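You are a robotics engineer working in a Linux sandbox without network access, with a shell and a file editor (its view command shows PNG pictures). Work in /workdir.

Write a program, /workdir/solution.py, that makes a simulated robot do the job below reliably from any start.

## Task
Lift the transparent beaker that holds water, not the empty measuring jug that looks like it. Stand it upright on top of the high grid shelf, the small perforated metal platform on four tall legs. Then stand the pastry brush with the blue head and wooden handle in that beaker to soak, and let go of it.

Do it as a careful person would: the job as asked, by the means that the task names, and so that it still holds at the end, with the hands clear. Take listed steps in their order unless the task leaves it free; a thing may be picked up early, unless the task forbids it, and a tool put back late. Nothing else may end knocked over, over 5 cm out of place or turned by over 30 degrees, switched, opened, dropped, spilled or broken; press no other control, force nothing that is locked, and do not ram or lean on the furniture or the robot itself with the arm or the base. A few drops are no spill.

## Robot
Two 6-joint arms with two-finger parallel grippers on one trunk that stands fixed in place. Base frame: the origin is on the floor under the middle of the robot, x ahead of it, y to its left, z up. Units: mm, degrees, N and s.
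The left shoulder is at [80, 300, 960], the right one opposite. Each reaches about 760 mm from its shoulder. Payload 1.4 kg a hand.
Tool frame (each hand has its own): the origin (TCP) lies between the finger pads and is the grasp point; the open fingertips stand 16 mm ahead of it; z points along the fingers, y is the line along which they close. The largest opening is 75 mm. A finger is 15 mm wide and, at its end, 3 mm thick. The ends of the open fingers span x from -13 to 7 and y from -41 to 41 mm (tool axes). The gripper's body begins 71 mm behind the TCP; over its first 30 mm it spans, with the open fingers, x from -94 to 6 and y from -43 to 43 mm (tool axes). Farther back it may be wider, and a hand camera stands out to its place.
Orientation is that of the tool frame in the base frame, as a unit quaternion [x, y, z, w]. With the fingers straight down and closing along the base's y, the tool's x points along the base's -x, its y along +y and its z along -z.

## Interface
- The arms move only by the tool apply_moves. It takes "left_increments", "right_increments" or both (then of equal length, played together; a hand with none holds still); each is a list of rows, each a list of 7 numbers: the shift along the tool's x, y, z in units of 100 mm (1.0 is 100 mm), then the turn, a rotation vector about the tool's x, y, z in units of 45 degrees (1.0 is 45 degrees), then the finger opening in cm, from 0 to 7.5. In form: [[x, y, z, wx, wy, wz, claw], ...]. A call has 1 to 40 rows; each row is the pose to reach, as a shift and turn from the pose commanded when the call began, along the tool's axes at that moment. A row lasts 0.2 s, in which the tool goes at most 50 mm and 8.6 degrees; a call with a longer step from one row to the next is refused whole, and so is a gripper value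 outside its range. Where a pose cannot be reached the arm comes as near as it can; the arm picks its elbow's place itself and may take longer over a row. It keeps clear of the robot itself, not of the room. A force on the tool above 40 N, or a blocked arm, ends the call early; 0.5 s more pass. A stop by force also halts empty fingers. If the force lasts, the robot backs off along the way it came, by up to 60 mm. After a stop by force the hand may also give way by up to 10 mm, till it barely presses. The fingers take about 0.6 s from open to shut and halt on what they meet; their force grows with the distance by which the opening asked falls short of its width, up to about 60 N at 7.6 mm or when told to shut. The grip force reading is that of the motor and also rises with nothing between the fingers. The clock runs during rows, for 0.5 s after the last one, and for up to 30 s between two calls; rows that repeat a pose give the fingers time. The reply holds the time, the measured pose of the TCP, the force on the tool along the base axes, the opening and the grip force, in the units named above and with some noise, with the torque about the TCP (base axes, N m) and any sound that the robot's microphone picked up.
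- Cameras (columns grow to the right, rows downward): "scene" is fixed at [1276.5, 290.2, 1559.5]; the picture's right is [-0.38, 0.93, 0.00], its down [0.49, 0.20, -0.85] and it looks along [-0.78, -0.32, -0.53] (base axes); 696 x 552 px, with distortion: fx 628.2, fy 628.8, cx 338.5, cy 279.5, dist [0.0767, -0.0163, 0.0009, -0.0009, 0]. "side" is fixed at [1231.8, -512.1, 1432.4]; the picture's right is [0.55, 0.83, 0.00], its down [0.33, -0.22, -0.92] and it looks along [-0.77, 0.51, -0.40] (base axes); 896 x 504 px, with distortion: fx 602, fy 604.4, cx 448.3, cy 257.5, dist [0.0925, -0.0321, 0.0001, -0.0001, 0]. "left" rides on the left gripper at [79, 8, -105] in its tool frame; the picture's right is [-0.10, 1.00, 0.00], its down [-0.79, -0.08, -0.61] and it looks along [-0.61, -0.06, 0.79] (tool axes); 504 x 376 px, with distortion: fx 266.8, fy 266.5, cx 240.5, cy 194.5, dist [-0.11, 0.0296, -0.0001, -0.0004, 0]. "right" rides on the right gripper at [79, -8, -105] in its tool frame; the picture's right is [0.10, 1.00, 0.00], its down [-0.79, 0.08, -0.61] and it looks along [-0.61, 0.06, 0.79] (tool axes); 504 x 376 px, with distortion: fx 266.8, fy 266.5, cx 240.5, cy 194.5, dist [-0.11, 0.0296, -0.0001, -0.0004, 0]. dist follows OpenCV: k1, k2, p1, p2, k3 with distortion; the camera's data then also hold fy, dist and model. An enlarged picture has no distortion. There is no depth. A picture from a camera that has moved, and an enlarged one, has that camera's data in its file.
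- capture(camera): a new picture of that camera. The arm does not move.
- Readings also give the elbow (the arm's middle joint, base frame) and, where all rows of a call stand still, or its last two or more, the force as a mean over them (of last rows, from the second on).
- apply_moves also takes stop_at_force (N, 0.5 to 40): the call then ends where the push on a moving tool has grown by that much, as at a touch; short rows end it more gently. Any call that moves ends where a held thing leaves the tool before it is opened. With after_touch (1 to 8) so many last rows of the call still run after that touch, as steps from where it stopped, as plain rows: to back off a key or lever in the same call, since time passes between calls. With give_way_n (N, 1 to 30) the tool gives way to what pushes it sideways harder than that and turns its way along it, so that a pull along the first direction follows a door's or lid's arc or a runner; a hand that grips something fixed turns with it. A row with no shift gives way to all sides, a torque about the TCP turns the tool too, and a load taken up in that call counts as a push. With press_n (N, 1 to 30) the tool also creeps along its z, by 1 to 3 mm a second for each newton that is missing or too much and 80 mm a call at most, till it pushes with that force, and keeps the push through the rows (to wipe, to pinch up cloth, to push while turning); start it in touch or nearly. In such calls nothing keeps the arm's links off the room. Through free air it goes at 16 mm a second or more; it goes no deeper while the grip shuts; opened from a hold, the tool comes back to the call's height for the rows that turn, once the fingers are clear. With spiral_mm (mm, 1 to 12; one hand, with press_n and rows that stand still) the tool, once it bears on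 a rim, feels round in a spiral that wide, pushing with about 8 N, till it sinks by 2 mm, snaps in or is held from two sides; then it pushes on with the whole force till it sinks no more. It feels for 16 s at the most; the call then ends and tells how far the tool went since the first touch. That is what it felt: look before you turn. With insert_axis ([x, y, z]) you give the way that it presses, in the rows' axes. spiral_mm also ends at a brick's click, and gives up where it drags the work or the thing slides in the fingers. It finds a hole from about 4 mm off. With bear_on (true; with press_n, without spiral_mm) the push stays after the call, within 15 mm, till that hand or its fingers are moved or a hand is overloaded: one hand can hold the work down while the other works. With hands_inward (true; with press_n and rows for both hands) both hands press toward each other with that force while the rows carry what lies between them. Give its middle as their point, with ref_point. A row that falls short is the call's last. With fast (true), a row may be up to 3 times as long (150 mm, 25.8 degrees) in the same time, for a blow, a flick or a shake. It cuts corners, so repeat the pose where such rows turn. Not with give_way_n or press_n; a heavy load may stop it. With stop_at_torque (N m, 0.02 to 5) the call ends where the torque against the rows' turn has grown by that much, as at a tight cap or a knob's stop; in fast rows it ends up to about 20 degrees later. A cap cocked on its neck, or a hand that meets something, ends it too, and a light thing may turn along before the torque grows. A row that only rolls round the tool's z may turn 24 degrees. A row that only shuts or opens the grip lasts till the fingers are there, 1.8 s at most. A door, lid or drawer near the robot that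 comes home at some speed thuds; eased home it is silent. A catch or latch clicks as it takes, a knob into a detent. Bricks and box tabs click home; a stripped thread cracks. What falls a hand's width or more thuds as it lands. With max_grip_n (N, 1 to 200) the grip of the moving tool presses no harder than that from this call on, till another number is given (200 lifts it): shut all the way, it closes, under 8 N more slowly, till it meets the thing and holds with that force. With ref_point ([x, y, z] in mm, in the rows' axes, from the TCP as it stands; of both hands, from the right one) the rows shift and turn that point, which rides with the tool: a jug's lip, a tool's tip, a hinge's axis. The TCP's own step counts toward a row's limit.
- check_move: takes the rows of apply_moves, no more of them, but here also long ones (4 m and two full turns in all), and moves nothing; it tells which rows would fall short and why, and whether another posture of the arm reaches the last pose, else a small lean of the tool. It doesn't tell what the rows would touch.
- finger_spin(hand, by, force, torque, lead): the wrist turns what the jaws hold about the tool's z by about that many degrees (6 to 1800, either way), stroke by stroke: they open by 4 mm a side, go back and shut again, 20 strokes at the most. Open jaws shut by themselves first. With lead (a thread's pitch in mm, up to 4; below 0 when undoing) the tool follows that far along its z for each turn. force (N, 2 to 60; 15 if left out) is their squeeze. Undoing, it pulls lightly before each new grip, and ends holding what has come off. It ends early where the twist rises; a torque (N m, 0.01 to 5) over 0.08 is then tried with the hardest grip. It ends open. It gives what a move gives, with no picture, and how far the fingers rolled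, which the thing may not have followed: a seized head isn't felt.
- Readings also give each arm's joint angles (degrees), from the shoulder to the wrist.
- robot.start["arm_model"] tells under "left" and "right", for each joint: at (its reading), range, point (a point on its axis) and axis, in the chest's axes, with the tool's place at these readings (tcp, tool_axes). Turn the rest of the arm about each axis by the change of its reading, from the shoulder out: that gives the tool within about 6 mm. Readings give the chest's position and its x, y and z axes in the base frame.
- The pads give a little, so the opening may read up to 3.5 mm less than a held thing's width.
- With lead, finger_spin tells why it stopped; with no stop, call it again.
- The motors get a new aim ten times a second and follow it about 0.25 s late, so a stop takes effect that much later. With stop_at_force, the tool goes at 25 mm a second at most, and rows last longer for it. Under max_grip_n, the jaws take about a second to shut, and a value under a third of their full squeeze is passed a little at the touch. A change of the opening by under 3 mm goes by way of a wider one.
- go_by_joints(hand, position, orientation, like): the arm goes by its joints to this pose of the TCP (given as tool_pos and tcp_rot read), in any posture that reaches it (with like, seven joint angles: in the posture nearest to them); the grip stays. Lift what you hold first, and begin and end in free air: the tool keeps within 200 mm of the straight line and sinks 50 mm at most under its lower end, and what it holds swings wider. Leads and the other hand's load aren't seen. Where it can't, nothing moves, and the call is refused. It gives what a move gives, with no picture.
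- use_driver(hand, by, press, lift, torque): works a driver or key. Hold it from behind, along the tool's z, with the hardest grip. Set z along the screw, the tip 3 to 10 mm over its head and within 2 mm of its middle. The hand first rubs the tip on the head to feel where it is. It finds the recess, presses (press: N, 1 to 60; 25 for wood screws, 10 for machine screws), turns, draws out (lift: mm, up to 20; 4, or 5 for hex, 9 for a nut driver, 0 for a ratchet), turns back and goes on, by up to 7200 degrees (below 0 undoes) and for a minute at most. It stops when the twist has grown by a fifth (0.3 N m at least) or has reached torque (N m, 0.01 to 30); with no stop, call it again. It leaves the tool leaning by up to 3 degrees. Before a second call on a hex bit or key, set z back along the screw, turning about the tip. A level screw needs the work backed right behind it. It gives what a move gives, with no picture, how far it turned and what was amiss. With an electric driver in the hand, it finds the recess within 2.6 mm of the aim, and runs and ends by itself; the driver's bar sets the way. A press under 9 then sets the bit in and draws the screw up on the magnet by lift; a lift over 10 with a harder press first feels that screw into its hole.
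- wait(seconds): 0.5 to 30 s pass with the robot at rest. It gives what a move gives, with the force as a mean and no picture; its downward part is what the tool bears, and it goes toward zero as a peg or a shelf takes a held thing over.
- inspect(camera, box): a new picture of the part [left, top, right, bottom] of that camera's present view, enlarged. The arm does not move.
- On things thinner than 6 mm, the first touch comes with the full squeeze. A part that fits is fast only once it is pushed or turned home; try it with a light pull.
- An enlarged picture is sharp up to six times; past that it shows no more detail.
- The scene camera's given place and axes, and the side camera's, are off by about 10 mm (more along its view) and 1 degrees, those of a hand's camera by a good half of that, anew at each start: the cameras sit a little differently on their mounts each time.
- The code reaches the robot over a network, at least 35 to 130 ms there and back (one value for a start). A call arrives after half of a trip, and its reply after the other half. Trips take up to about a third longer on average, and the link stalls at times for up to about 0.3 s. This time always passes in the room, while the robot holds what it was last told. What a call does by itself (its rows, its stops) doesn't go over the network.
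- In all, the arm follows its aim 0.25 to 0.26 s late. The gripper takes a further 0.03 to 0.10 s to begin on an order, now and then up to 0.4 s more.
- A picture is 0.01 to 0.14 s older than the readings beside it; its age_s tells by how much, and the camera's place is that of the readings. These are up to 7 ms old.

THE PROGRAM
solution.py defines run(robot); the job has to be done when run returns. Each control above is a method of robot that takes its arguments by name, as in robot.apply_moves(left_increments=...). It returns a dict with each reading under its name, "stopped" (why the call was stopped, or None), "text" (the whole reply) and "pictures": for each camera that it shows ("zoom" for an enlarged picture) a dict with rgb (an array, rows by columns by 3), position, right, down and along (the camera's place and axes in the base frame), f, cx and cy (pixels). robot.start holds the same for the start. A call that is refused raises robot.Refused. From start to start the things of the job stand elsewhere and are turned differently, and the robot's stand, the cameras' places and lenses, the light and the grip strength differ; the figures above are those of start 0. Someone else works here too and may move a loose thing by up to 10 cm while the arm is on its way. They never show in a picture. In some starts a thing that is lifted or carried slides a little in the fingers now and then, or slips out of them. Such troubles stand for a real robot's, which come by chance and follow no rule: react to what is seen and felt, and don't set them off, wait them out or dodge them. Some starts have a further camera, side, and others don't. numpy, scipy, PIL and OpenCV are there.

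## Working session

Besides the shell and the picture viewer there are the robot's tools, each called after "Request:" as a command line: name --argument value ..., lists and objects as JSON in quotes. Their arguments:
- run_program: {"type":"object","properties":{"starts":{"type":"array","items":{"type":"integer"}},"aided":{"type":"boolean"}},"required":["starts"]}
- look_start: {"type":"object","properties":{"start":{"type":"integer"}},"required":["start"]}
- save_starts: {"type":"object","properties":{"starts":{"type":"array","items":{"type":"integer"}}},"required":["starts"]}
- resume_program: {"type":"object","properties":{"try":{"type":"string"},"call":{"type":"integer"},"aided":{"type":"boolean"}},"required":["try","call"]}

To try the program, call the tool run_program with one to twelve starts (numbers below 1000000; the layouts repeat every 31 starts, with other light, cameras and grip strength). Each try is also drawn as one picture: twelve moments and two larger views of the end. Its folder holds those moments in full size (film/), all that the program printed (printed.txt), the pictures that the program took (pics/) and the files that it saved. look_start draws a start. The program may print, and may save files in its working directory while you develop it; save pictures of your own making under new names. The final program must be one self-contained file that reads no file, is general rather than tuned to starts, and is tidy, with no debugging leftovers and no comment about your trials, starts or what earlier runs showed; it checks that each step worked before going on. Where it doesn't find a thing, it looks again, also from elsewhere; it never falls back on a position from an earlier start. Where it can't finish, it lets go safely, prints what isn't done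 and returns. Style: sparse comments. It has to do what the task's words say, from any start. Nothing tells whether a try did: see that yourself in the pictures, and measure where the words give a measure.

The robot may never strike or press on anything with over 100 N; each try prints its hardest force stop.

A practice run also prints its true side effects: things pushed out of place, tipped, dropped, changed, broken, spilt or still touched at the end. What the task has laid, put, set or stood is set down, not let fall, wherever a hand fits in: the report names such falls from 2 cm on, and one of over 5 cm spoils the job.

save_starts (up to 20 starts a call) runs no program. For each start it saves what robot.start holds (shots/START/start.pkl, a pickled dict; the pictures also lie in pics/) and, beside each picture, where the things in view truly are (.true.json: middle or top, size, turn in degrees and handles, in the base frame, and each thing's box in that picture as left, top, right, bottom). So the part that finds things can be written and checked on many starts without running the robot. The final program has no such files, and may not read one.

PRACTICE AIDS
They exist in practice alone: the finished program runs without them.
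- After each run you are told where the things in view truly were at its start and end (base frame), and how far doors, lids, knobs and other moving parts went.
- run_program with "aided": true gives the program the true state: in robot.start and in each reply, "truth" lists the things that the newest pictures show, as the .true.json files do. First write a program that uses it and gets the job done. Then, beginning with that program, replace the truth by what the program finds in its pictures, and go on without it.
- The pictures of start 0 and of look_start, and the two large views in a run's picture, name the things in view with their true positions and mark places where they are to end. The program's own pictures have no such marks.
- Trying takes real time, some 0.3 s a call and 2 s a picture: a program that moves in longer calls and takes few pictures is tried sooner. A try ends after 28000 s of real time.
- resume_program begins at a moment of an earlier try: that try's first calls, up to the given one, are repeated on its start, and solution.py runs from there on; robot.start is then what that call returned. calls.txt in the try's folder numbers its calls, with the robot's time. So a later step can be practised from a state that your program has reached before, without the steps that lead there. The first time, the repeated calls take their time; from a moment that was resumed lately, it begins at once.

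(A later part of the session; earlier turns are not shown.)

```bash
cd /workdir && ls && wc -l src/*.py && cat build.sh && cat src/k_beaker.py
```

```text
__pycache__
build.sh
dev.py
fake.py
mont.py
pics
runs
shots
solution.py
src
src_bak_0340
src_bak_0700
src_bak_0930
src_bak_1130
start0
summ.py
tmp
   170 src/a_kin.py
   190 src/b_vis.py
   128 src/c_body.py
   163 src/d_arm.py
   222 src/f_scene.py
   226 src/g_match.py
    72 src/h_survey.py
   338 src/k_beaker.py
    53 src/kin.py
   169 src/m_brush.py
    29 src/mv0.py
   226 src/n_soak.py
   135 src/vis0.py
    28 src/x_run.py
  2149 total
#!/bin/bash
# usage: build.sh extra.py ...   (modules + extras -> solution.py)
cd /workdir; cat src/[a-x]_*.py "$@" > solution.py; python3 -m py_compile solution.py


# ---------------------------------------------------------------- moving the beaker

FIRM = 4.  # the least merit of a grip that may carry the beaker to the shelf
SURE = 6.5  # a grip on the handle with this score needs no better
EMPTY = 1.2  # fingers that shut below this hold nothing
HIGH, LOW = 55., 9.  # how far the beaker hovers over the shelf, and over the ground while it is shifted


def handle_grips(turns=np.arange(-97.5, 98, 7.5), pitches=(5, 10, 15, 20, 25, 30), heights=(62, 70, 76)):
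    turn, pitch, height = combos(turns, pitches, heights)
    p, R = np.c_[0 * height - Beaker.HANDLE, 0 * height, height], tool_rot(turn, pitch)
    tool = tool_balls('right', 34.)
    P = p[:, None] + tool[:, :3] @ inverse(R)
    gap = np.minimum(Beaker.from_wall(P) - 4, Beaker.from_bridge(P)) - tool[:, 3]
    ok = (gap[:, :FINGERS].min(1) > 0) & (gap[:, FINGERS:].min(1) > 6)
    merit = 10 - np.abs(turn) / 40 - np.abs(pitch - 18) / 20 - np.abs(height - 70) / 16
    return SimpleNamespace(p=p[ok], R=R[ok], merit=merit[ok], back=(12 * UP - 65 * heading(turn))[ok], ready=R[ok],
                           opening=np.full(ok.sum(), 34.))


def rim_grips():
    """One finger dips inside and the two pinch the wall; a flatter hand and a nearer spot save reach."""
    place, way, pitch, ahead = combos(np.arange(0, 360, 5), [-1, 1], np.r_[7, 10:26:2.5, 30], [17, 11, 5])
    along, depth = heading(place + 90 * way), np.minimum(42 * np.tan(np.radians(pitch)), 23)[:, None]
    R = spin(heading(place + 90), 6.2) @ tool_rot(place + 90 * way, pitch)
    p = ring(55.3 - (42 - ahead[:, None]) ** 2 / 216, Beaker.HEIGHT - depth, place)
    p += ahead[:, None] * along - R @ [6, 0, 16]
    tool = tool_balls('right', 24.)
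    P = p[:, None] + tool[:, :3] @ inverse(R)
    gap = np.min([Beaker.from_spout(P), Beaker.from_bridge(P), Beaker.from_handle(P)], 0) - tool[:, 3]
    ok = (gap.min(1) > 3) & ((Beaker.from_wall(P) - tool[:, 3])[:, FINGERS:].min(1) > 6)
    merit = np.interp(pitch, [7, 15, 20, 25, 30], [0, 3.5, 5, 6, 6.3]) - np.maximum(8 - gap.min(1), 0) / 10
    merit = np.where(ahead < 17, np.minimum(merit, FIRM) - (17 - ahead) / 7, merit)
    return SimpleNamespace(p=p[ok], R=R[ok], merit=merit[ok], back=((depth + 20) * UP - 28 * along)[ok],
                           ready=tool_rot(place + 90 * way, pitch / 3)[ok], opening=np.full(ok.sum(), 24.))


def by_handle(grip):
    return Beaker.from_handle(grip.p) < 0


def comfort(scene, arm, p, R, opening, held=None, but=None):
    """Rates poses by their room to joint limits and obstacles: 0 is ample, -inf is not possible."""
    q, free = arm.solve(p, R)
    out, ok = np.full(free.shape, -np.inf), free > 0
    gap = scene.gaps(arm, q[ok], opening, held, but, alone=True).min(-1)
    out[ok] = np.where(gap > 7, np.minimum(gap - 20, 0) / 13 + np.minimum(free[ok] - 10, 0) / 10, -np.inf)
    return out


def ranked_grips(scene):
    """The grips that can be taken on the beaker, the best first."""
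    beaker, found = scene.beaker, []
    for arm in scene.arms:
        for kind in (handle_grips(), rim_grips()):
            ease = [comfort(scene, arm, beaker.at(p), beaker.R @ R, kind.opening[0], but=beaker)
                    for p, R in ((kind.p, kind.R), (kind.p + kind.back, kind.ready))]
            kind.score = kind.merit + np.min(ease, 0)
            found += rows(kind, np.flatnonzero(kind.score > -np.inf), arm=arm)
    return sorted(found, key=lambda grip: -grip.score)


def stands(scene, grip, feet, turns, hover):
    """Rates places where this grip could set the beaker down and leave it."""
    R = spin(UP, turns)
    return np.min([comfort(scene, grip.arm, feet + R @ (grip.p + step), R @ grip.R, grip.opening, but=scene.beaker)
                   for step in (0 * UP, hover * UP, grip.back)], 0)


def shelf_stand(scene, grip):
    turns, nearer = combos(np.arange(0, 360, 5), [0, 12])
    feet = scene.shelf.p + nearer[:, None] * heading(bearing(BASE[grip.arm.hand] - scene.shelf.p))
    ease = stands(scene, grip, feet, turns, HIGH) - nearer / 8
    swing = np.abs(grip.arm.solve(feet + spin(UP, turns) @ grip.p, spin(UP, turns) @ grip.R)[0][:, 4])
    k = np.argmax(ease - swing / 100)
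    return Beaker(feet[k], spin(UP, turns[k])), ease[k]


def plan_shelving(scene, grips):
    """The best firm grip together with a stand on the shelf."""
    best = SimpleNamespace(score=-np.inf)
    for arm in scene.arms:
        for grip in [grip for grip in grips if grip.arm is arm and grip.merit >= FIRM][:120]:
            if grip.score > best.score:
                stand, ease = shelf_stand(scene, grip)
                if grip.score + ease > best.score:
                    best = SimpleNamespace(grip=grip, stand=stand, lift=HIGH, score=grip.score + ease)
    return best


def prospects(scene, feet, turns):
    """Rates stands by the best grip on the handle from there to the shelf, or by how far they are from one."""
    kind, best = handle_grips(np.arange(-75, 76, 15), [20], [70]), np.full(len(feet), -np.inf)
    for arm in scene.arms:
        for grip in rows(kind, range(len(kind.p)), arm=arm):
            worth = grip.merit + shelf_stand(scene, grip)[1]
            if worth > SURE:
                best = np.maximum(best, worth + stands(scene, grip, feet, turns, 30))
    good = best > SURE + .5
    to_turn = np.abs(wrap(turns[:, None] - turns[good])).min(1, initial=180)
    far = length(feet - min(BASE.values(), key=lambda base: length(base - scene.shelf.p)))
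    return np.where(good, np.minimum(best, 9), SURE - 1 - to_turn / 30 - np.maximum(far - 670, 0) / 25)


def plan_shift(scene, grips):
    """A grip, and a stand nearby that brings the handle into reach, or nearer to it."""
    beaker, best = scene.beaker, SimpleNamespace(score=-np.inf)
    x, y, turn = combos(np.arange(-96, 25, 12), np.arange(-60, 61, 15), np.arange(-165, 166, 15))
    shift, now = np.c_[x, y, 0 * x], bearing(beaker.R[:, 0])
    foot = beaker.p - scene.from_fixtures(beaker.p + 7 * UP) * UP + 7 * UP
    ok = scene.from_fixtures(foot + shift[:, None] + ring(38, -2, np.arange(0, 360, 45))).max(1) < 0
    for share in (.33, .67, 1):
        P = Beaker.BALLS[:, :3] @ inverse(spin(UP, now + share * turn)) + (foot + share * shift + 30 * UP)[:, None]
        ok &= (scene.from_fixtures(P) - Beaker.BALLS[:, 3]).min(1) > 22 * share
    shift, turn = shift[ok], turn[ok]
    worth = prospects(scene, beaker.p + np.r_[shift, [0 * UP]], now + np.r_[turn, 0])
    gain = worth[:-1] - min(worth[-1], SURE) - length(shift) / 200 - np.abs(turn) / 300
    shift, turn, gain = shift[gain > .2], turn[gain > .2], gain[gain > .2]
    kinds = np.array([np.r_[grip.R[:, 2], grip.p / 100, grip.arm is scene.arms[0]] for grip in grips]).reshape(-1, 7)
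    for k in distinct(kinds, np.array([grip.score for grip in grips]), .16, 40) if len(gain) else ():
        grip = grips[k]
        score = gain + min(grip.score - FIRM, 0) / 2.5
        score += np.min([stands(scene, grip, beaker.p + share * shift, now + share * turn, 15) for share in (.5, 1)], 0)
        j = score.argmax()
        if score[j] > best.score:
            stand = Beaker(beaker.p + shift[j], spin(UP, now + turn[j]))
            best = SimpleNamespace(grip=grip, stand=stand, lift=LOW, score=score[j])
    return best


def plan_move(scene, tried):
    """The beaker goes up by its handle; till that is in reach, it is shifted and turned by its rim."""
    grips = ranked_grips(scene)
    direct = plan_shelving(scene, grips)
    if direct.score < SURE and (tried < 10 or direct.score == -np.inf):
        shift = plan_shift(scene, grips)
        if shift.score > -np.inf:
            return shift
    if direct.score == -np.inf:
        raise Trouble('the beaker is out of reach')
    return direct


def find_beaker(scene, near, views=()):
    last, scene.beaker, feet = scene.beaker, None, ground(scene, 3, shelf=scene.been_high)
    found = find(scene, lambda views: search_beaker(views, feet), beaker_match, near, views, last, proof=shows_water)
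    scene.beaker = found or last
    if found is None:
        raise Trouble('the beaker of water was not found')


def on_shelf(scene):
    off = np.abs((scene.beaker.p - scene.shelf.p) @ scene.shelf.R)
    return off[2] < 10 and off[:2].max() < SHELF_HALF - Beaker.FOOT - 3


def sight_beaker(scene, grip):
    """The standing beaker as the camera of the hand that goes for it sees it."""
    view = scene.look(grip.arm)

    def rate(p, R):
        return beaker_match(view, p, R, 1.5)

    seen = refine(rate, scene.beaker, [3, 3, 3], [0, 0, 1.5], grip.p)
    handle, in_sight = handle_match(view, seen.p[None], seen.R[None])[:, 0]
    scene.note('sight', view, seen, rate, handle, in_sight)
    scene.beaker = seen
    if seen.rated(rate) < .22 or by_handle(grip) and handle < .6 * in_sight - .1:
        scene.beaker = None
        raise Trouble('the beaker is no longer where it was seen')


def hand_poses(grip, states):
    """Where the hand is for upright beakers given as x, y, z and turn."""
    R = spin(UP, states[..., 3])
    return states[..., :3] + R @ grip.p, R @ grip.R


def beaker_way(scene, grip, stand, lift):
    """From where the beaker stands: up, across to that height above the new stand, and down."""
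    arm, source = grip.arm, scene.beaker
    held = source.seen_from(source.at(grip.p), source.R @ grip.R)

    def gaps(states):
        q, free = arm.solve(*hand_poses(grip, states))
        return scene.gaps(arm, q, 10., held, source).min(-1), 16 + 8 * free

    start = np.r_[source.p, bearing(source.R[:, 0])]
    end = np.r_[stand.p, start[3] + wrap(bearing(stand.R[:, 0]) - start[3])]
    raised = start + np.r_[min(lift, 30) * (UP + .3 * heading(bearing(BASE[arm.hand] - source.p))), 0]
    way = scene.route(raised, end + [0, 0, lift, 0], np.array([70., 70, 70 if lift == HIGH else 2, 25]), gaps,
                      (55, 40, 25, 12) if lift == HIGH else (8, 0))
    if way is None:
        raise Trouble('no free way for the beaker')
    return np.r_[[start], way, [end]]


def sight_held(scene, grip):
    """The beaker as it now hangs, or None; where the hand's own camera leaves doubt, the other one helps."""
    arm, views = grip.arm, [scene.look(grip.arm)]
    for more in (True, True, False) if by_handle(grip) else (False,):
        expected = arm.held.carried(*arm.pose())
        seen = search_hanging(views, expected, *arm.pose(), by_handle(grip))
        sure = ratings(hanging_match, views, seen).max() > (.5 if by_handle(grip) else .25)
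        scene.note('hang', views, expected, seen)
        if sure or not more:
            break
        view = scene.view_from(arm.other, expected.at(Beaker.MARKS), (240, 400), (10, 60), views[1:])
        views += [view] if view else []
    with reported():
        scene.park(arm.other)
    if not sure:
        return None
    arm.held = seen.seen_from(*arm.pose())
    return seen


def holds_well(scene, grip):
    seen = sight_held(scene, grip)
    return seen and ((grip.arm.pose()[0] - seen.p) @ seen.R - grip.p)[2] < 9 and angle(seen.R[:, 2], UP) < 11


def righted(scene, grip, state):
    """The hand's pose that brings the beaker, as it now hangs, to its stand, as upright as the arm can."""
    arm, seen = grip.arm, sight_held(scene, grip)
    if seen is None:
        return hand_poses(grip, state)
    share, yaw = combos(np.linspace(0, 1, 6), np.arange(-30, 31, 5))
    turn = spin(UP, yaw) @ rotv(np.outer(share, np.cross(seen.R[:, 2], UP)))
    low, (p, R) = Beaker.FOOT * length((turn @ seen.R)[:, :2, 2]), arm.pose()
    p, R = state[:3] + np.outer(low, UP) + turn @ (p - seen.p), turn @ R
    ease = np.min([comfort(scene, arm, p + up * UP, R, arm.opening) for up in (0, 20)], 0) - low / 2 - np.abs(yaw) / 10
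    return (p[ease.argmax()], R[ease.argmax()]) if ease.max() > -np.inf else hand_poses(grip, state)


def set_down(scene, grip, state):
    """Lowers the beaker till its stand bears it, and lets go."""
    arm = grip.arm
    height = max((arm.pose()[0] - hand_poses(grip, state)[0])[2], 0)
    p, R = righted(scene, grip, state)
    with reported():
        arm.line(p + height * UP, R, .3)
    scene.note('hover')
    for pose in (p, R), (p, R), hand_poses(grip, state):
        if arm.opening < EMPTY:
            raise Trouble('the beaker left the fingers')
        with reported():
            arm.line(*pose, .15)
            break
    p, R = pose
    scene.beaker = Beaker(state[:3], spin(UP, bearing(R @ arm.held.R[:, 0])))
    arm.held, arm.trim = None, np.zeros(6)
    arm.line(p - 4 * UP, R, .05)
    arm.ease()
    scene.note('borne')
    arm.grip(grip.opening)


def carry(scene, grip, way, high):
    """Takes the gripped beaker along the way in short legs; if the hold fails early on the way up, it goes back."""
    arm, opening = grip.arm, grip.arm.opening
    play = 1. if by_handle(grip) else max(.4 * opening, 1.5)
    legs = [np.linspace(a, b, int(length(b - a) / 70) + 2)[1:] for a, b in zip(way[1:-2], way[2:-1])]
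    states, passed = np.concatenate([way[:2]] + legs), 0
    try:
        for passed, (a, b) in enumerate(zip(states, states[1:])):
            scene.been_high |= b[2] > scene.shelf.p[2]
            arm.follow(*hand_poses(grip, np.linspace(a, b, 30)), .5 if passed else .2)
            if not passed:
                arm.settle(*hand_poses(grip, b), 4.)
                scene.note('raised')
            slid = abs(arm.opening - opening) > play
            if high and (slid or not (passed or holds_well(scene, grip))):
                if passed < len(states) / 2:
                    raise Trouble('the beaker is not held well')
                states[passed + 2:, 2] = np.maximum(states[passed + 2:, 2], way[-2, 2] + 20)  # it may hang lower now
        arm.settle(*hand_poses(grip, states[-1]), 3.)
    except Trouble:
        if arm.opening >= EMPTY:
            for state in states[1:passed + 1][::-1]:
                with reported():
                    arm.line(*hand_poses(grip, state), .4)
            set_down(scene, grip, way[0])
        raise
    set_down(scene, grip, way[-1])


def move_beaker(scene, grip, stand, lift):
    arm = grip.arm

    def pose(share=0.):
        return scene.beaker.at(grip.p + share * grip.back), scene.beaker.R @ (grip.ready if share == 1 else grip.R)

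    scene.park(arm.other)
    arm.grip(grip.opening)
    scene.travel(arm, arm.solve(*pose(1))[0])
    arm.settle(*pose(1), 2.)
    sight_beaker(scene, grip)
    try:
        arm.line(*pose(.1), .3)
        arm.settle(*pose())
        sight_beaker(scene, grip)
        # The deeper the pads sit on the round wall, the farther it wedges them apart.
        for least in (5.5, 5., 4.5) if lift == HIGH else (4.5, 3.5, 2.):
            arm.grip(grip.opening)
            arm.settle(*pose())
            arm.grip(0.)
            scene.note('shut')
            if arm.opening > least:
                break
            scene.beaker.p -= 2.5 * UP
        if not least < arm.opening < grip.opening - 9:
            raise Trouble('the fingers did not get the beaker')
        way = beaker_way(scene, grip, stand, lift)
        arm.held, scene.beaker = scene.beaker.seen_from(*pose()), None
        carry(scene, grip, way, lift == HIGH)
    finally:
        arm.held = None
        arm.grip(grip.opening)
        p, R = arm.pose()
        arm.line(p + spin(UP, bearing(R[:, 1]) - bearing(grip.R[:, 1])) @ grip.back, R, .3)


def shelve_beaker(scene, views=()):
    near = np.array([700., 0.])
    for tried in range(15):
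        find_beaker(scene, near, views)
        scene.note('found')
        if on_shelf(scene):
            return
        plan = plan_move(scene, tried)
        near, views = scene.beaker.p, ()
        scene.note('plan', plan.grip, plan.stand)
        with reported():
            move_beaker(scene, plan.grip, plan.stand, plan.lift)
    raise Trouble('the beaker could not be put on the shelf')
```

```bash
cd /workdir && cat src/x_run.py && cat src/d_arm.py && cat tmp/pl1.py
```

```text
# ---------------------------------------------------------------- the job

def retire(scene):
    """Lays the brush down if it is still held, and takes the hands away."""
    for arm in scene.arms:
        with reported():
            if arm.held and arm.opening >= EMPTY:
                lay_down(scene, arm)
            scene.park(arm)


def run(robot):
    scene, undone = Scene(robot), ['standing the beaker on the shelf', 'standing the brush in the beaker']
    try:
        find_shelf(scene)
        for arm in scene.arms[::-1]:
            learn_arm(scene, arm)
        scene.note('surveyed')
        shelve_beaker(scene, scene.views)
        undone.pop(0)
        soak_brush(scene)
        print('Done: the brush soaks in the beaker on the shelf.')
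    except Trouble as trouble:
        print(f'Not done: {" and ".join(undone)}, because {trouble}.')
    finally:
        retire(scene)


# ---------------------------------------------------------------- one arm

# What the readings leave out: joint offsets, base shift, base tilt, camera shift, camera turn, joint softness.
USUAL = np.array([.15, -.3, .3, 0, 0, 0, 1.3, -1.6, -2, 0, -.9, 0, 0, 1, -.1, -.3, 0, .85, .9, .7, 1.35])
SPREAD = np.array([.45, .5, .4, 3.3, 2, 2.8, 2.5, 3.2, 1.6, .3, .5, .8, .5, .7, .45, .3, .4, .25, .25, .25, .5])
REST = np.array([0., 26.6, 93.2, 60., 0., 0.])
SAG = np.array([0., .06, .06, .35, .35, .35])  # degrees per N m that the readings do not show
GIVE = np.array([0., .66, .66, 3.8, 3.8, 3.8])  # degrees per N m of load that they do show
DRAG = np.array([.22, .68, .38, .38, .28, .28])  # degrees by which friction holds a joint back
NO_LOAD = (0., (0., 0., 0.))


class Arm:
    """Moves one arm. Poses and angles are the true ones, unless they are called read."""

    def __init__(self, robot, hand):
        self.robot, self.hand, self.errors = robot, hand, USUAL.copy()
        self.claw, self.held, self.known, self.other = 75., None, False, None
        self.take(robot.start)
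        self.forget()
        self.aim = self.read
        p, R = fk(hand, self.read)
        self.lens = View(robot.start['pictures'][hand])
        self.lens.p, self.lens.R = (self.lens.p - p) @ R, R.T @ self.lens.R
        self.lens.p = self.lens.p + fit_mount(self.lens, hand)[0]

    def take(self, reply):
        R = Rotation.from_quat(reply[self.hand + '_tcp_rot']).as_matrix()
        self.read = ik(self.hand, np.array(reply[self.hand + '_tool_pos'], float), R)
        self.opening = reply[self.hand + '_opening']

    def load(self):
        return (self.held.KG, self.held.at(self.held.MIDDLE)) if self.held else NO_LOAD

    def stand(self, x):
        slip = fk(self.hand, REST + np.r_[0, 0, 0, x[3:6]])[0] - fk(self.hand, REST)[0]
        return BASE[self.hand] + x[6:9] - slip, rotv(np.radians([x[9], x[10], 0]))

    def bend(self, q, x, load):
        return x[:6] + SAG * torques(self.hand, q, *load) * np.r_[1, x[17:21], 1]

    def true(self, read, x, load):
        p, R = fk(self.hand, read + self.bend(read, x, load))
        origin, tilt = self.stand(x)
        return origin + (p - BASE[self.hand]) @ tilt.T, tilt @ R

    def camera(self, p, R, x):
        return p + R @ (self.lens.p + x[11:14]), R @ rotv(np.radians(x[14:17])) @ self.lens.R

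    def as_read(self, p, R, **limit):
        origin, tilt = self.stand(self.errors)
        q = ik(self.hand, BASE[self.hand] + (p - origin) @ tilt, tilt.T @ R, **limit)
        return q - self.bend(q, self.errors, self.load())

    def pose(self):
        return self.true(self.read, self.errors, self.load())

    def joints(self):
        return ik(self.hand, *self.pose())

    def solve(self, p, R):
        """Joint angles for a pose, and the degrees that they keep from the limits."""
        q = ik(self.hand, p, R)
        return q, np.minimum(slack(q), slack(self.as_read(p, R)))

    def increments(self, aims):
        (p0, R0), (p, R) = fk(self.hand, self.aim), fk(self.hand, aims)
        steps = np.c_[(p - p0) @ R0 / 100, logm(R0.T @ R) / (np.pi / 4), np.full(len(aims), self.claw / 10)]
        return {self.hand + '_increments': steps.tolist()}

    def send(self, aims, **options):
        try:
            reply = self.robot.apply_moves(**self.increments(aims), **options)
        except self.robot.Refused as refusal:
            raise Trouble(f'a move of the {self.hand} arm was refused: {refusal}') from None
        self.aim = aims[-1]
        for arm in (self, self.other):
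            arm.take(reply)
            if reply['stopped']:
                arm.forget()
                arm.aim = arm.read
        if reply['stopped']:
            raise Trouble(f'the {self.hand} arm was stopped: {reply["stopped"]}')
        if 'out of reach' in reply['text']:
            self.stray()

    def forget(self):
        self.trim, self.way, self.want = np.zeros(6), np.zeros(6), self.read

    def stray(self):
        """Gives a move up, and takes the robot's command to be what holds the arm where it is."""
        self.forget()
        self.aim = self.read + self.lead(self.read, self.way)
        raise Trouble(f'the {self.hand} arm is off its way')

    def lead(self, read, way):
        """How far ahead of a posture the motors must aim to hold it."""
        return self.trim + DRAG * way - GIVE * torques(self.hand, read, *self.load(), 0 * LINK_KG)

    def play(self, reads):
        aims, way, extra = [], self.way, self.aim - self.want - self.lead(self.want, self.way)
        for k, (last, read) in enumerate(zip([self.want, *reads], reads)):
            way = np.clip(way + np.clip((read - last) / .08, -1, 1), -1, 1)
            aims.append(read + self.lead(read, way) + extra * max(0, 1 - (k + 1) / min(6, len(reads) - 2)))
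        if isinstance(self.held, Beaker):
            # An aim that ends far above the hand counts as a blocked arm, so at rest friction bears part of the load.
            aims += [aims[-1]] * 2 + [reads[-1] + self.lead(reads[-1], np.maximum(way, [-1, .8, .8, .8, -1, -1]))] * 2
        if 'fall short' in self.robot.check_move(**self.increments(np.array(aims)))['text']:
            raise Trouble(f'the {self.hand} arm cannot reach a pose')
        self.way, self.want = way, reads[-1]
        self.send(np.array(aims))

    def follow(self, p, R, speed=1.):
        """Goes smoothly through closely spaced poses, the first of which is about the present one."""
        read = self.as_read(p, R, straightest=Q_LOW[2])
        read += (self.want - read[0]) * np.linspace(1, 0, len(read))[:, None]
        lag = np.abs(np.diff(ik(self.hand, p, R) - read, axis=0)).max(1)
        p, R = fk(self.hand, read)
        times = np.max([np.abs(np.diff(read, axis=0)).max(1) / 20, length(np.diff(p, axis=0)) / 100, lag / 3,
                        np.degrees(length(logm(inverse(R[:-1]) @ R[1:]))) / 17], 0) / speed + 1e-4
        clock = np.r_[0, np.cumsum(times)]
        parts = int(clock[-1] / 4.2) + 1
        for k in range(parts):
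            u = np.linspace(0, 1, int(7.5 * clock[-1] / parts) + 3)[1:]
            u = np.r_[u, [1] * (3 if k == parts - 1 else 0)]
            when = (k + u * u * (3 - 2 * u)) * clock[-1] / parts
            self.play(np.stack([np.interp(when, clock, joint) for joint in read.T], 1))

    def line(self, p, R, speed=.5):
        self.follow(*between(*self.pose(), p, R), speed)

    def settle(self, p, R, within=1.):
        """Takes out the error at which the soft joints come to rest."""
        goal = self.as_read(p, R, straightest=Q_LOW[2])
        if np.abs(goal - self.want).max() > 1.5:
            self.line(p, R, .2)
        for _ in range(5):
            now, turned = self.pose()
            if length(now - p) < within and np.degrees(length(logm(turned.T @ R))) < .6 * within:
                break
            short = self.want - self.read
            self.way = np.clip(self.way + short / .15, -1, 1)
            self.trim = self.trim + .8 * short
            self.trim /= max(np.abs(self.trim).max() / 3, 1)
            self.play(np.array([goal] * 5))
        if length(self.pose()[0] - p) > 8 + 2 * within:
            raise Trouble(f'the {self.hand} hand is held back')

    def ease(self):
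        """Stops pressing on what the hand has met."""
        self.forget()
        self.play(np.array([self.read] * 6))

    def grip(self, opening, force=200.):
        self.claw = opening
        self.send(np.array([self.aim] * 7), max_grip_n=force)


def between(p0, R0, p1, R1, count=30):
    t = np.linspace(0, 1, count)[:, None]
    return p0 + t * (p1 - p0), R0 @ rotv(t * logm(R0.T @ R1))
import sys; sys.path.insert(0,'.')
from fake import *
import fake
Scene.note=lambda *a:None
fake.sight_beaker=lambda sc,grip,b,*a:b
Scene.look=lambda s,arm:SimpleNamespace(p=arm.camera(*arm.pose(),arm.errors)[0],read=arm.read,arm=arm)
def go(sc,n):
    print(n,sc.beaker.p[:2],round(bearing(sc.beaker.R[:,0])))
    for k in range(6):
        t=time.time()
        try: plan=plan_move(sc,k)
        except Trouble as e: print('   !!',e); break
        grip,stand,lift=plan.grip,plan.stand,plan.lift; arm=grip.arm; q=arm.solve(sc.beaker.at(grip.p),sc.beaker.R@grip.R)[0]
        print('    %.1f'%plan.score,'shelf' if lift==HIGH else 'SHIFT',arm.hand,grip.opening,'pitch',round(np.degrees(np.arcsin(-grip.R[2,2]))),round(grip.merit,1),round(grip.score,1),'q3',round(q[2]),'to',stand.p[:2],round(bearing(stand.R[:,0])),end=' ')
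        g=arm.grip; arm.grip=lambda o,g=g:g(o or 6.)
        try: move_beaker(sc,grip,stand,lift); print('ok %.1f'%(time.time()-t),flush=True)
        except Trouble as e: print('!!',e); continue
        finally: arm.grip=g
        if lift==HIGH: break
if __name__=='__main__':
  for n in map(int,sys.argv[1:]) if sys.argv[1:] else range(31):
    sc=staged(n); sc.brush=None; go(sc,n)
```

```bash
cd /workdir && cat src/f_scene.py && cat src/c_body.py
```

```text
# ---------------------------------------------------------------- the room, as far as it has been seen

CLUTTER = 85.  # other things on the table stay below this height
ELBOW_ROOM = 20.  # the robot keeps its arms this much farther apart
PARKED = np.array([0., -5, 80, 70, 0, 0])


class Scene:
    def __init__(self, robot):
        self.robot, self.rng = robot, np.random.default_rng(0)
        self.arms = left, right = [Arm(robot, hand) for hand in HANDS]
        left.other, right.other = right, left
        self.views = []
        self.shelf = self.plate = self.beaker = self.brush = None
        self.been_high = False  # whether the beaker may have got onto the shelf
        self.brush_spot = np.array([560., 0., 0.])  # where the brush last lay; at first, where the search begins

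    def table(self):
        return self.shelf.p[2] - SHELF_RISE - PLATE_THICK

    def look(self, arm):
        reply = self.robot.wait(seconds=1.5 if arm.read[2] < 50 else .5)
        for either in self.arms:
            either.take(reply)
        view = View(self.robot.capture(camera=arm.hand)['pictures'][arm.hand])
        view.arm, view.read, view.load, view.opening = arm, arm.read, arm.load(), arm.opening
        view.grids = [grid for grid in find_grids(view) if grid.rms < .35]
        prepare(view, arm.hand, arm.lens)
        self.views.append(view)
        self.place_views()
        if view.grids:
            self.calibrate()
        return view

    def place_views(self):
        for view in self.views:
            arm = view.arm
            view.p, view.R = arm.camera(*arm.true(view.read, arm.errors, view.load), arm.errors)

    def calibrate(self):
        """Fits the shelf's place and both arms' errors to all the perforation seen so far."""
        seen = [(view, grid, view.p + view.R @ grid.spot) for view in self.views for grid in view.grids]
        if self.shelf is None:
            lowest = min(spot[2] for _, _, spot in seen)
            tops = [Thing(spot, spin(UP, bearing(view.R @ grid.axes[:, 0]))) for view, grid, spot in seen
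                    if grid.whole and abs(spot[2] - lowest - SHELF_RISE) < 40]
            if not tops:
                return
            self.shelf = tops[0]
        marks = {arm: [] for arm in self.arms}
        for view, grid, spot in seen:
            drop = SHELF_RISE * (spot[2] < self.shelf.p[2] - SHELF_RISE / 2)
            if abs(spot[2] + drop - self.shelf.p[2]) < 70 and not view.load[0]:
                centred = grid.whole and length((spot - self.shelf.p)[:2]) < 90
                weight = 1 / np.r_[np.hypot(.12, 3 * grid.doubt), 1, 1, 1] * [1, 1, 1, centred, centred, 1]
                marks[view.arm].append((view.read, grid.spot, grid.axes, drop * UP,
                                        weight * np.interp(view.read[2], [28, 45], [.25, 1])))
                view.arm.known |= centred
        marks = {arm: [np.array(column) for column in zip(*rows)] for arm, rows in marks.items() if rows}
        n = len(USUAL)
        start = np.r_[self.arms[0].errors, self.arms[1].errors, self.shelf.p, bearing(self.shelf.R[:, 0])]
        usual, spread = np.r_[USUAL, USUAL, start[-4:]], np.r_[SPREAD, SPREAD, 100, 100, 100, 30]

        def misfit(x):
            out = []
            for arm, (read, spots, axes, drops, weights) in marks.items():
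                errors = x[n * self.arms.index(arm):][:n]
                p, R = arm.camera(*arm.true(read, errors, NO_LOAD), errors)
                axes = R @ axes
                out.append(weights * np.c_[np.degrees(axes[:, :2, 2]), wrap(bearing(axes[..., 0]) - x[-1], 90),
                                           p + apply(R, spots) + drops - x[-4:-1]])
            return np.r_[np.concatenate(out).ravel(), (x - usual) / spread]

        x = least_squares(misfit, start, x_scale=spread, loss='soft_l1', f_scale=2.5, ftol=1e-4, max_nfev=30).x
        self.arms[0].errors, self.arms[1].errors = x[:n], x[n:2 * n]
        self.shelf = Thing(x[-4:-1], spin(UP, x[-1]))
        self.place_views()
        holes = np.concatenate([view.p + (grid.spot + grid.points @ grid.axes.T) @ view.R.T for view, grid, _ in seen])
        holes = (holes - self.shelf.p) @ self.shelf.R
        off = np.abs(holes[:, :2]).max(1)
        holes = holes[(np.abs(holes[:, 2] + SHELF_RISE) < 8) & (off > SHELF_HALF + 15) & (off < 450)]
        if len(holes):
            low, high = np.percentile(holes[:, :2], [1, 99], axis=0)
            self.plate = np.r_[low - 7, -999], np.r_[high + 7, -SHELF_RISE]

    def from_fixtures(self, P):
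        if self.shelf is None:
            return from_box(P, [470, -2000, 0], [2000, 2000, 1080])
        local = (P - self.shelf.p) @ self.shelf.R
        d = np.minimum(from_box(local, [-SHELF_HALF, -SHELF_HALF, -999], [SHELF_HALF, SHELF_HALF, 0]),
                       P[..., 2] - self.table())
        return d if self.plate is None else np.minimum(d, from_box(local, *self.plate))

    def from_things(self, P, but=None):
        """Distance to the beaker and the brush, or to where they might be while their places aren't known."""
        d, held = np.full(P.shape[:-1], np.inf), [type(arm.held) for arm in self.arms]
        for thing, kind, tall in ((self.beaker, Beaker, Beaker.HEIGHT + PLATE_THICK), (self.brush, Brush, Brush.THICK)):
            if thing is not None and thing is not but:
                d = np.minimum(d, thing.away(P))
            elif thing is None and kind not in held and self.shelf is not None:
                d = np.minimum(d, P[..., 2] - self.table() - tall)
                if kind is Beaker and self.been_high:
                    d = np.minimum(d, from_post(P, self.shelf.p, 110, self.shelf.p[2] + Beaker.HEIGHT))
        return d

    def from_arm(self, P, arm):
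        centres, radii = balls(arm.hand, arm.joints(), arm.opening, arm.held)
        return (cdist(P.reshape(-1, 3), centres) - radii).min(1).reshape(P.shape[:-1])

    def gaps(self, arm, q, opening, held=None, but=None, alone=False):
        """The clearance of each ball of the arm and of what it holds."""
        P, radii = balls(arm.hand, q, opening, held)
        d = np.minimum(self.from_fixtures(P), self.from_things(P, but))
        d[..., :TOOL_BALLS] = np.minimum(d[..., :TOOL_BALLS], P[..., :TOOL_BALLS, 0] - 170)
        return (d if alone else np.minimum(d, self.from_arm(P, arm.other) - ELBOW_ROOM)) - radii

    def route(self, start, goal, spread, gaps, margins):
        """Waypoints from start to goal that keep a margin in each of the gaps, or gain it near the ends."""
        ends = np.array([start, goal])
        at_ends = gaps(ends)

        def clear(a, b, count):
            path = a[..., None, :] + np.linspace(0, 1, count)[:, None] * (b - a)[..., None, :]
            ramps = .4 * margin * length((path[..., None, :] - ends) / spread) - 2
            return np.all([gap >= np.minimum(margin, (at_end + ramps).min(-1))
                           for gap, at_end in zip(gaps(path), at_ends)], (0, -1))

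        def shortened(way):
            way = np.concatenate([np.linspace(a, b, 4)[:-1] for a, b in zip(way, way[1:])] + [way[-1:]])
            kept = [0]
            while kept[-1] < len(way) - 1:
                free = np.flatnonzero(clear(way[kept[-1]], way[kept[-1] + 1:], 36))
                kept.append(kept[-1] + 1 + free.max(initial=0))
            return way[kept]

        for margin in margins:
            if clear(start, goal, 48):
                return ends
            trees = [[start]], [[goal]]
            for k in range(24):
                mine, theirs = trees[k % 2], trees[1 - k % 2]
                tips, far = (np.array([branch[-1] for branch in tree]) for tree in (mine, theirs))
                aims = start + self.rng.uniform(-.2, 1.2, (40, 1)) * (goal - start)
                aims += self.rng.normal(size=aims.shape) * spread * self.rng.uniform(.2, 1.3, (40, 1))
                near = cdist(aims / spread, tips / spread).argmin(1)
                steps = aims - tips[near]
                aims = tips[near] + steps / np.maximum(length(steps / spread) / self.rng.uniform(.3, 1.3, 40), 1)[:, None]
                grown = [mine[j] + [aim] for j, aim, ok in zip(near, aims, clear(tips[near], aims, 8)) if ok]
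                if not grown:
                    continue
                mine += grown
                tips = np.array([branch[-1] for branch in grown])
                near = cdist(tips / spread, far / spread).argmin(1)
                ways = [np.array(grown[j] + theirs[near[j]][::-1])[::1 - 2 * (k % 2)]
                        for j in np.flatnonzero(clear(tips, far[near], 28))]
                if ways:
                    way = min(ways, key=lambda way: length(np.diff(way, axis=0) / spread).sum())
                    return shortened(shortened(way)[::-1])[::-1]
        return None

    def travel(self, arm, goal):
        def gaps(q):
            read = arm.as_read(*fk(arm.hand, q))
            return (self.gaps(arm, q, arm.opening, arm.held).min(-1), 50 + 20 * np.minimum(slack(q), slack(read)),
                    3 * (read[..., 2] - Q_LOW[2]))

        way = self.route(arm.joints(), goal, np.array([25., 30, 30, 35, 35, 45]), gaps, (45, 25, 10))
        if way is None:
            raise Trouble(f'no free way for the {arm.hand} arm')
        arm.trim = np.zeros(6)
        for a, b in zip(way, way[1:]):
            arm.follow(*fk(arm.hand, np.linspace(a, b, 60)))
            if np.abs(arm.read - arm.want).max() > 4:
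                arm.stray()

    def park(self, arm):
        if np.abs(arm.joints() - PARKED).max() > 6:
            self.travel(arm, PARKED)

    def view_from(self, arm, targets, far=(190, 340), steep=(30, 85), earlier=()):
        """Looks at the targets with shut fingers, from a place and posture unlike those of earlier views."""
        if not arm.other.held:
            with reported():
                self.park(arm.other)
        middle = targets.mean(0)
        q = self.rng.uniform([-40, -20, 45, -70, -70, -100], [40, 70, 125, 72, 70, 100], (80000, 6))
        q[:, 0] += bearing(middle - BASE[arm.hand])
        p, R = fk(arm.hand, q)
        eye = p + R @ arm.lens.p
        span, rise = length(eye - middle), 90 - angle(eye - middle, UP)
        ok = (span > far[0]) & (span < far[1]) & (rise > steep[0]) & (rise < steep[1])
        q, p, R, eye = q[ok], p[ok], R[ok], eye[ok]
        uv = arm.lens.pixel((targets - eye[:, None]) @ (R @ arm.lens.R))
        over_fingers = 175 + 1.1 * np.abs(uv[..., 0] - 245) - uv[..., 1]
        shown = np.clip(np.minimum(np.minimum(uv, arm.lens.size - uv).min(-1), over_fingers) / 30, 0, 1).mean(1)
        ok = (shown > .6) & (arm.solve(p, R)[1] > 3)
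        q, eye, shown = q[ok], eye[ok], shown[ok]
        if not len(q):
            return None
        lines = targets + (eye[:, None] - targets) * np.linspace(.15, .9, 8)[:, None, None, None]
        blocked = self.from_arm(lines, arm.other) < 8
        if self.shelf is not None:
            blocked |= self.from_fixtures(lines) < 0
        size = length(unit(targets - eye[:, None]).std(1))
        score = 10 * (shown - blocked.any(0).mean(-1)) + 6 * size - length(q - arm.joints()) / 200
        if earlier:
            score += np.minimum(np.min([angle(eye - middle, view.p - middle) for view in earlier], 0), 50) / 30
            score += np.minimum(np.min([length(q - view.read) for view in earlier], 0), 90) / 80
        score[self.gaps(arm, q, arm.opening, arm.held).min(-1) < (28 if arm.known else 40)] = -np.inf
        if self.shelf is not None:
            P, radii = balls(arm.hand, q, arm.opening, arm.held)
            score[(P[..., 2] - radii).min(-1) < self.table() + CLUTTER] = -np.inf
        for k in np.argsort(-score)[:4]:
            if score[k] > -np.inf:
                with reported():
                    self.travel(arm, q[k])
                    if arm.claw:
                        arm.grip(0.)
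                    return self.look(arm)
        return None

# ---------------------------------------------------------------- clearances

# Balls (x, y, z, radius) in the tool frame; a finger's y counts from its pad.
FINGER_BALLS = np.array([[2, 2, 12, 4], [-9, 2, 12, 4], [1, 3, -2, 5], [-20, 3, -2, 5], [0, 6, -20, 7],
                         [-19, 6, -22, 8], [-38, 5, -21, 6], [-3, 11, -42, 11], [-30, 11, -44, 12],
                         [-58, 9, -43, 10], [-6, 15, -66, 15], [-34, 15, -66, 15], [-60, 12, -62, 12],
                         [-84, 12, -60, 12]], float)
PALM_BALLS = np.array([[-8, 30, -80, 16], [-8, -30, -80, 16], [-8, 0, -80, 16], [-80, 30, -80, 16],
                       [-80, -30, -80, 16], [-44, 32, -80, 16], [-44, -32, -80, 16], [-85, 0, -95, 21],
                       [-44, 0, -100, 32], [-44, 0, -135, 32], [-44, 0, -167, 34], [5, 3, -118, 10],
                       [30, 3, -117, 10], [55, 3, -116, 10], [87, 7, -115, 21]], float)
FINGERS = 2 * len(FINGER_BALLS)
TOOL_BALLS = FINGERS + len(PALM_BALLS)
ARM_BALLS = TOOL_BALLS + 10


def tool_balls(hand, opening):
    finger = FINGER_BALLS + [0, opening / 2, 0, 0]
    return np.r_[finger, finger * [1, -1, 1, 1], PALM_BALLS * [1, 1 if hand == 'left' else -1, 1, 1]]


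def balls(hand, q, opening, held=None):
    """Centres and radii of balls that fill the fingers, the palm, the arm and what it holds, in this order."""
    c, tool = chain(hand, q), tool_balls(hand, opening)
    rest = [(c['wrist'] - 68 * c['x0'], 42), ((c['wrist'] + c['knuckle']) / 2 - 25 * c['x0'], 40), (c['knuckle'], 47)]
    back = c['elbow'] - c['knuckle']
    hump = 55 * np.cross(c['n'], unit(back))
    rest += [(c['knuckle'] + t * (back + hump), 40) for t in (.2, .38, .56, .74)]
    rest += [(c['elbow'] + .3 * hump, 72)] + [(c['elbow'] + t * (c['shoulder'] - c['elbow']), 45) for t in (.3, .55)]
    load = np.c_[held.at(held.BALLS[:, :3]), held.BALLS[:, 3]] if held else np.zeros((0, 4))
    p, turn = c['p'][..., None, :], inverse(c['R'])
    centres = [p + tool[:, :3] @ turn, np.stack([centre for centre, _ in rest], -2), p + load[:, :3] @ turn]
    return np.concatenate(centres, -2), np.r_[tool[:, 3], [r for _, r in rest], load[:, 3]]


def from_box(P, low, high):
    d = np.maximum(np.asarray(low) - P, P - np.asarray(high))
    return length(np.maximum(d, 0)) + np.minimum(d.max(-1), 0)


def from_post(P, foot, radius, top):
    side, above = length(P[..., :2] - foot[:2]) - radius, P[..., 2] - top
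    return np.hypot(np.maximum(side, 0), np.maximum(above, 0)) + np.minimum(np.maximum(side, above), 0)


def from_rod(P, a, b, radius):
    a, way = np.asarray(a, float), np.subtract(b, a)
    return length(P - a - np.clip(dot(P - a, way) / dot(way, way), 0, 1)[..., None] * way) - radius


def ring(radius, height, turns):
    return heading(turns) * radius + UP * height


class Thing:
    """A rigid thing with its own frame."""

    def __init__(self, p, R):
        self.p, self.R = np.array(p, float), np.array(R, float)

    def at(self, local):
        return self.p + np.asarray(local, float) @ self.R.T

    def away(self, P):
        return self.distance((P - self.p) @ self.R)

    def rated(self, rate):
        return rate(self.p[None], self.R[None])[0]

    def carried(self, p, R):
        return type(self)(p + R @ self.p, R @ self.R)

    def seen_from(self, p, R):
        return type(self)((self.p - p) @ R, R.T @ self.R)


class Beaker(Thing):
    """Origin in the middle of the foot, z up, x towards the spout."""
    HEIGHT, FOOT, RIM, HANDLE, ROD = 110., 43., 55., 86.5, 8.5
    KG, MIDDLE = .35, (-5., 0., 35.)
    MARKS = np.r_[ring(60, 110, np.arange(0, 360, 60)), [[0, 0, 0], [-90, 0, 20], [-90, 0, 110]]]
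    BALLS = np.r_[np.c_[ring(33, 11, np.arange(0, 360, 30)), np.full(12, 11)],
                  np.c_[ring(43, 96, np.arange(0, 360, 30)), np.full(12, 14)],
                  [[0, 0, 55, 49], [62, 0, 101, 10], [-86.5, 0, 27, 9], [-86.5, 0, 60, 9], [-86.5, 0, 99, 11]]]

    @classmethod
    def wall(cls, height):
        return cls.FOOT + (cls.RIM - cls.FOOT) * np.clip(height / cls.HEIGHT, 0, 1)

    @classmethod
    def from_wall(cls, P):
        over = np.maximum(P[..., 2] - cls.HEIGHT + 2, 0)
        return np.hypot(length(P[..., :2]) - cls.wall(P[..., 2]), over) - 2

    @classmethod
    def from_bridge(cls, P):
        return np.minimum(from_box(P, [-98, -10.5, 104], [-55, 10.5, 109]), from_rod(P, [-55, 0, 94], [-74, 0, 104], 5))

    @classmethod
    def from_spout(cls, P):
        return from_rod(P, [44, 0, 92], [62, 0, 102], 10)

    @classmethod
    def from_handle(cls, P):
        return from_rod(P, [-cls.HANDLE, 0, 24], [-cls.HANDLE, 0, 100], cls.ROD)

    @classmethod
    def distance(cls, P):
        return np.min([cls.from_wall(P), cls.from_bridge(P), cls.from_spout(P), cls.from_handle(P)], 0)


class Brush(Thing):
    """Origin at the bristles' tip, x along the handle, z out of the flat side."""
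    LONG, HEAD, WIDE, THICK = 206., 58., 35., 11.
    KG, MIDDLE = .03, (80., 0., 0.)
    MARKS = np.array([[0, -20, 0], [0, 20, 0], [58, -20, 0], [58, 20, 0], [110, 0, 0], [160, 0, 0], [210, 0, 0]], float)
    BALLS = np.array([[x, y, 0, 6] for x in (6, 29, 52) for y in (-12, 12)]
                     + [[x, 0, 0, 7] for x in range(70, 200, 16)], float)

    @classmethod
    def width(cls, x):
        return np.interp(x, [58, 85, 120, 160, 195], [25, 20, 16, 16, 17.5])

    @classmethod
    def distance(cls, P):
        return np.minimum(from_box(P, [0, -17.5, -5.5], [cls.HEAD, 17.5, 5.5]),
                          from_box(P, [cls.HEAD, -10, -4.5], [cls.LONG, 10, 4.5]))
```

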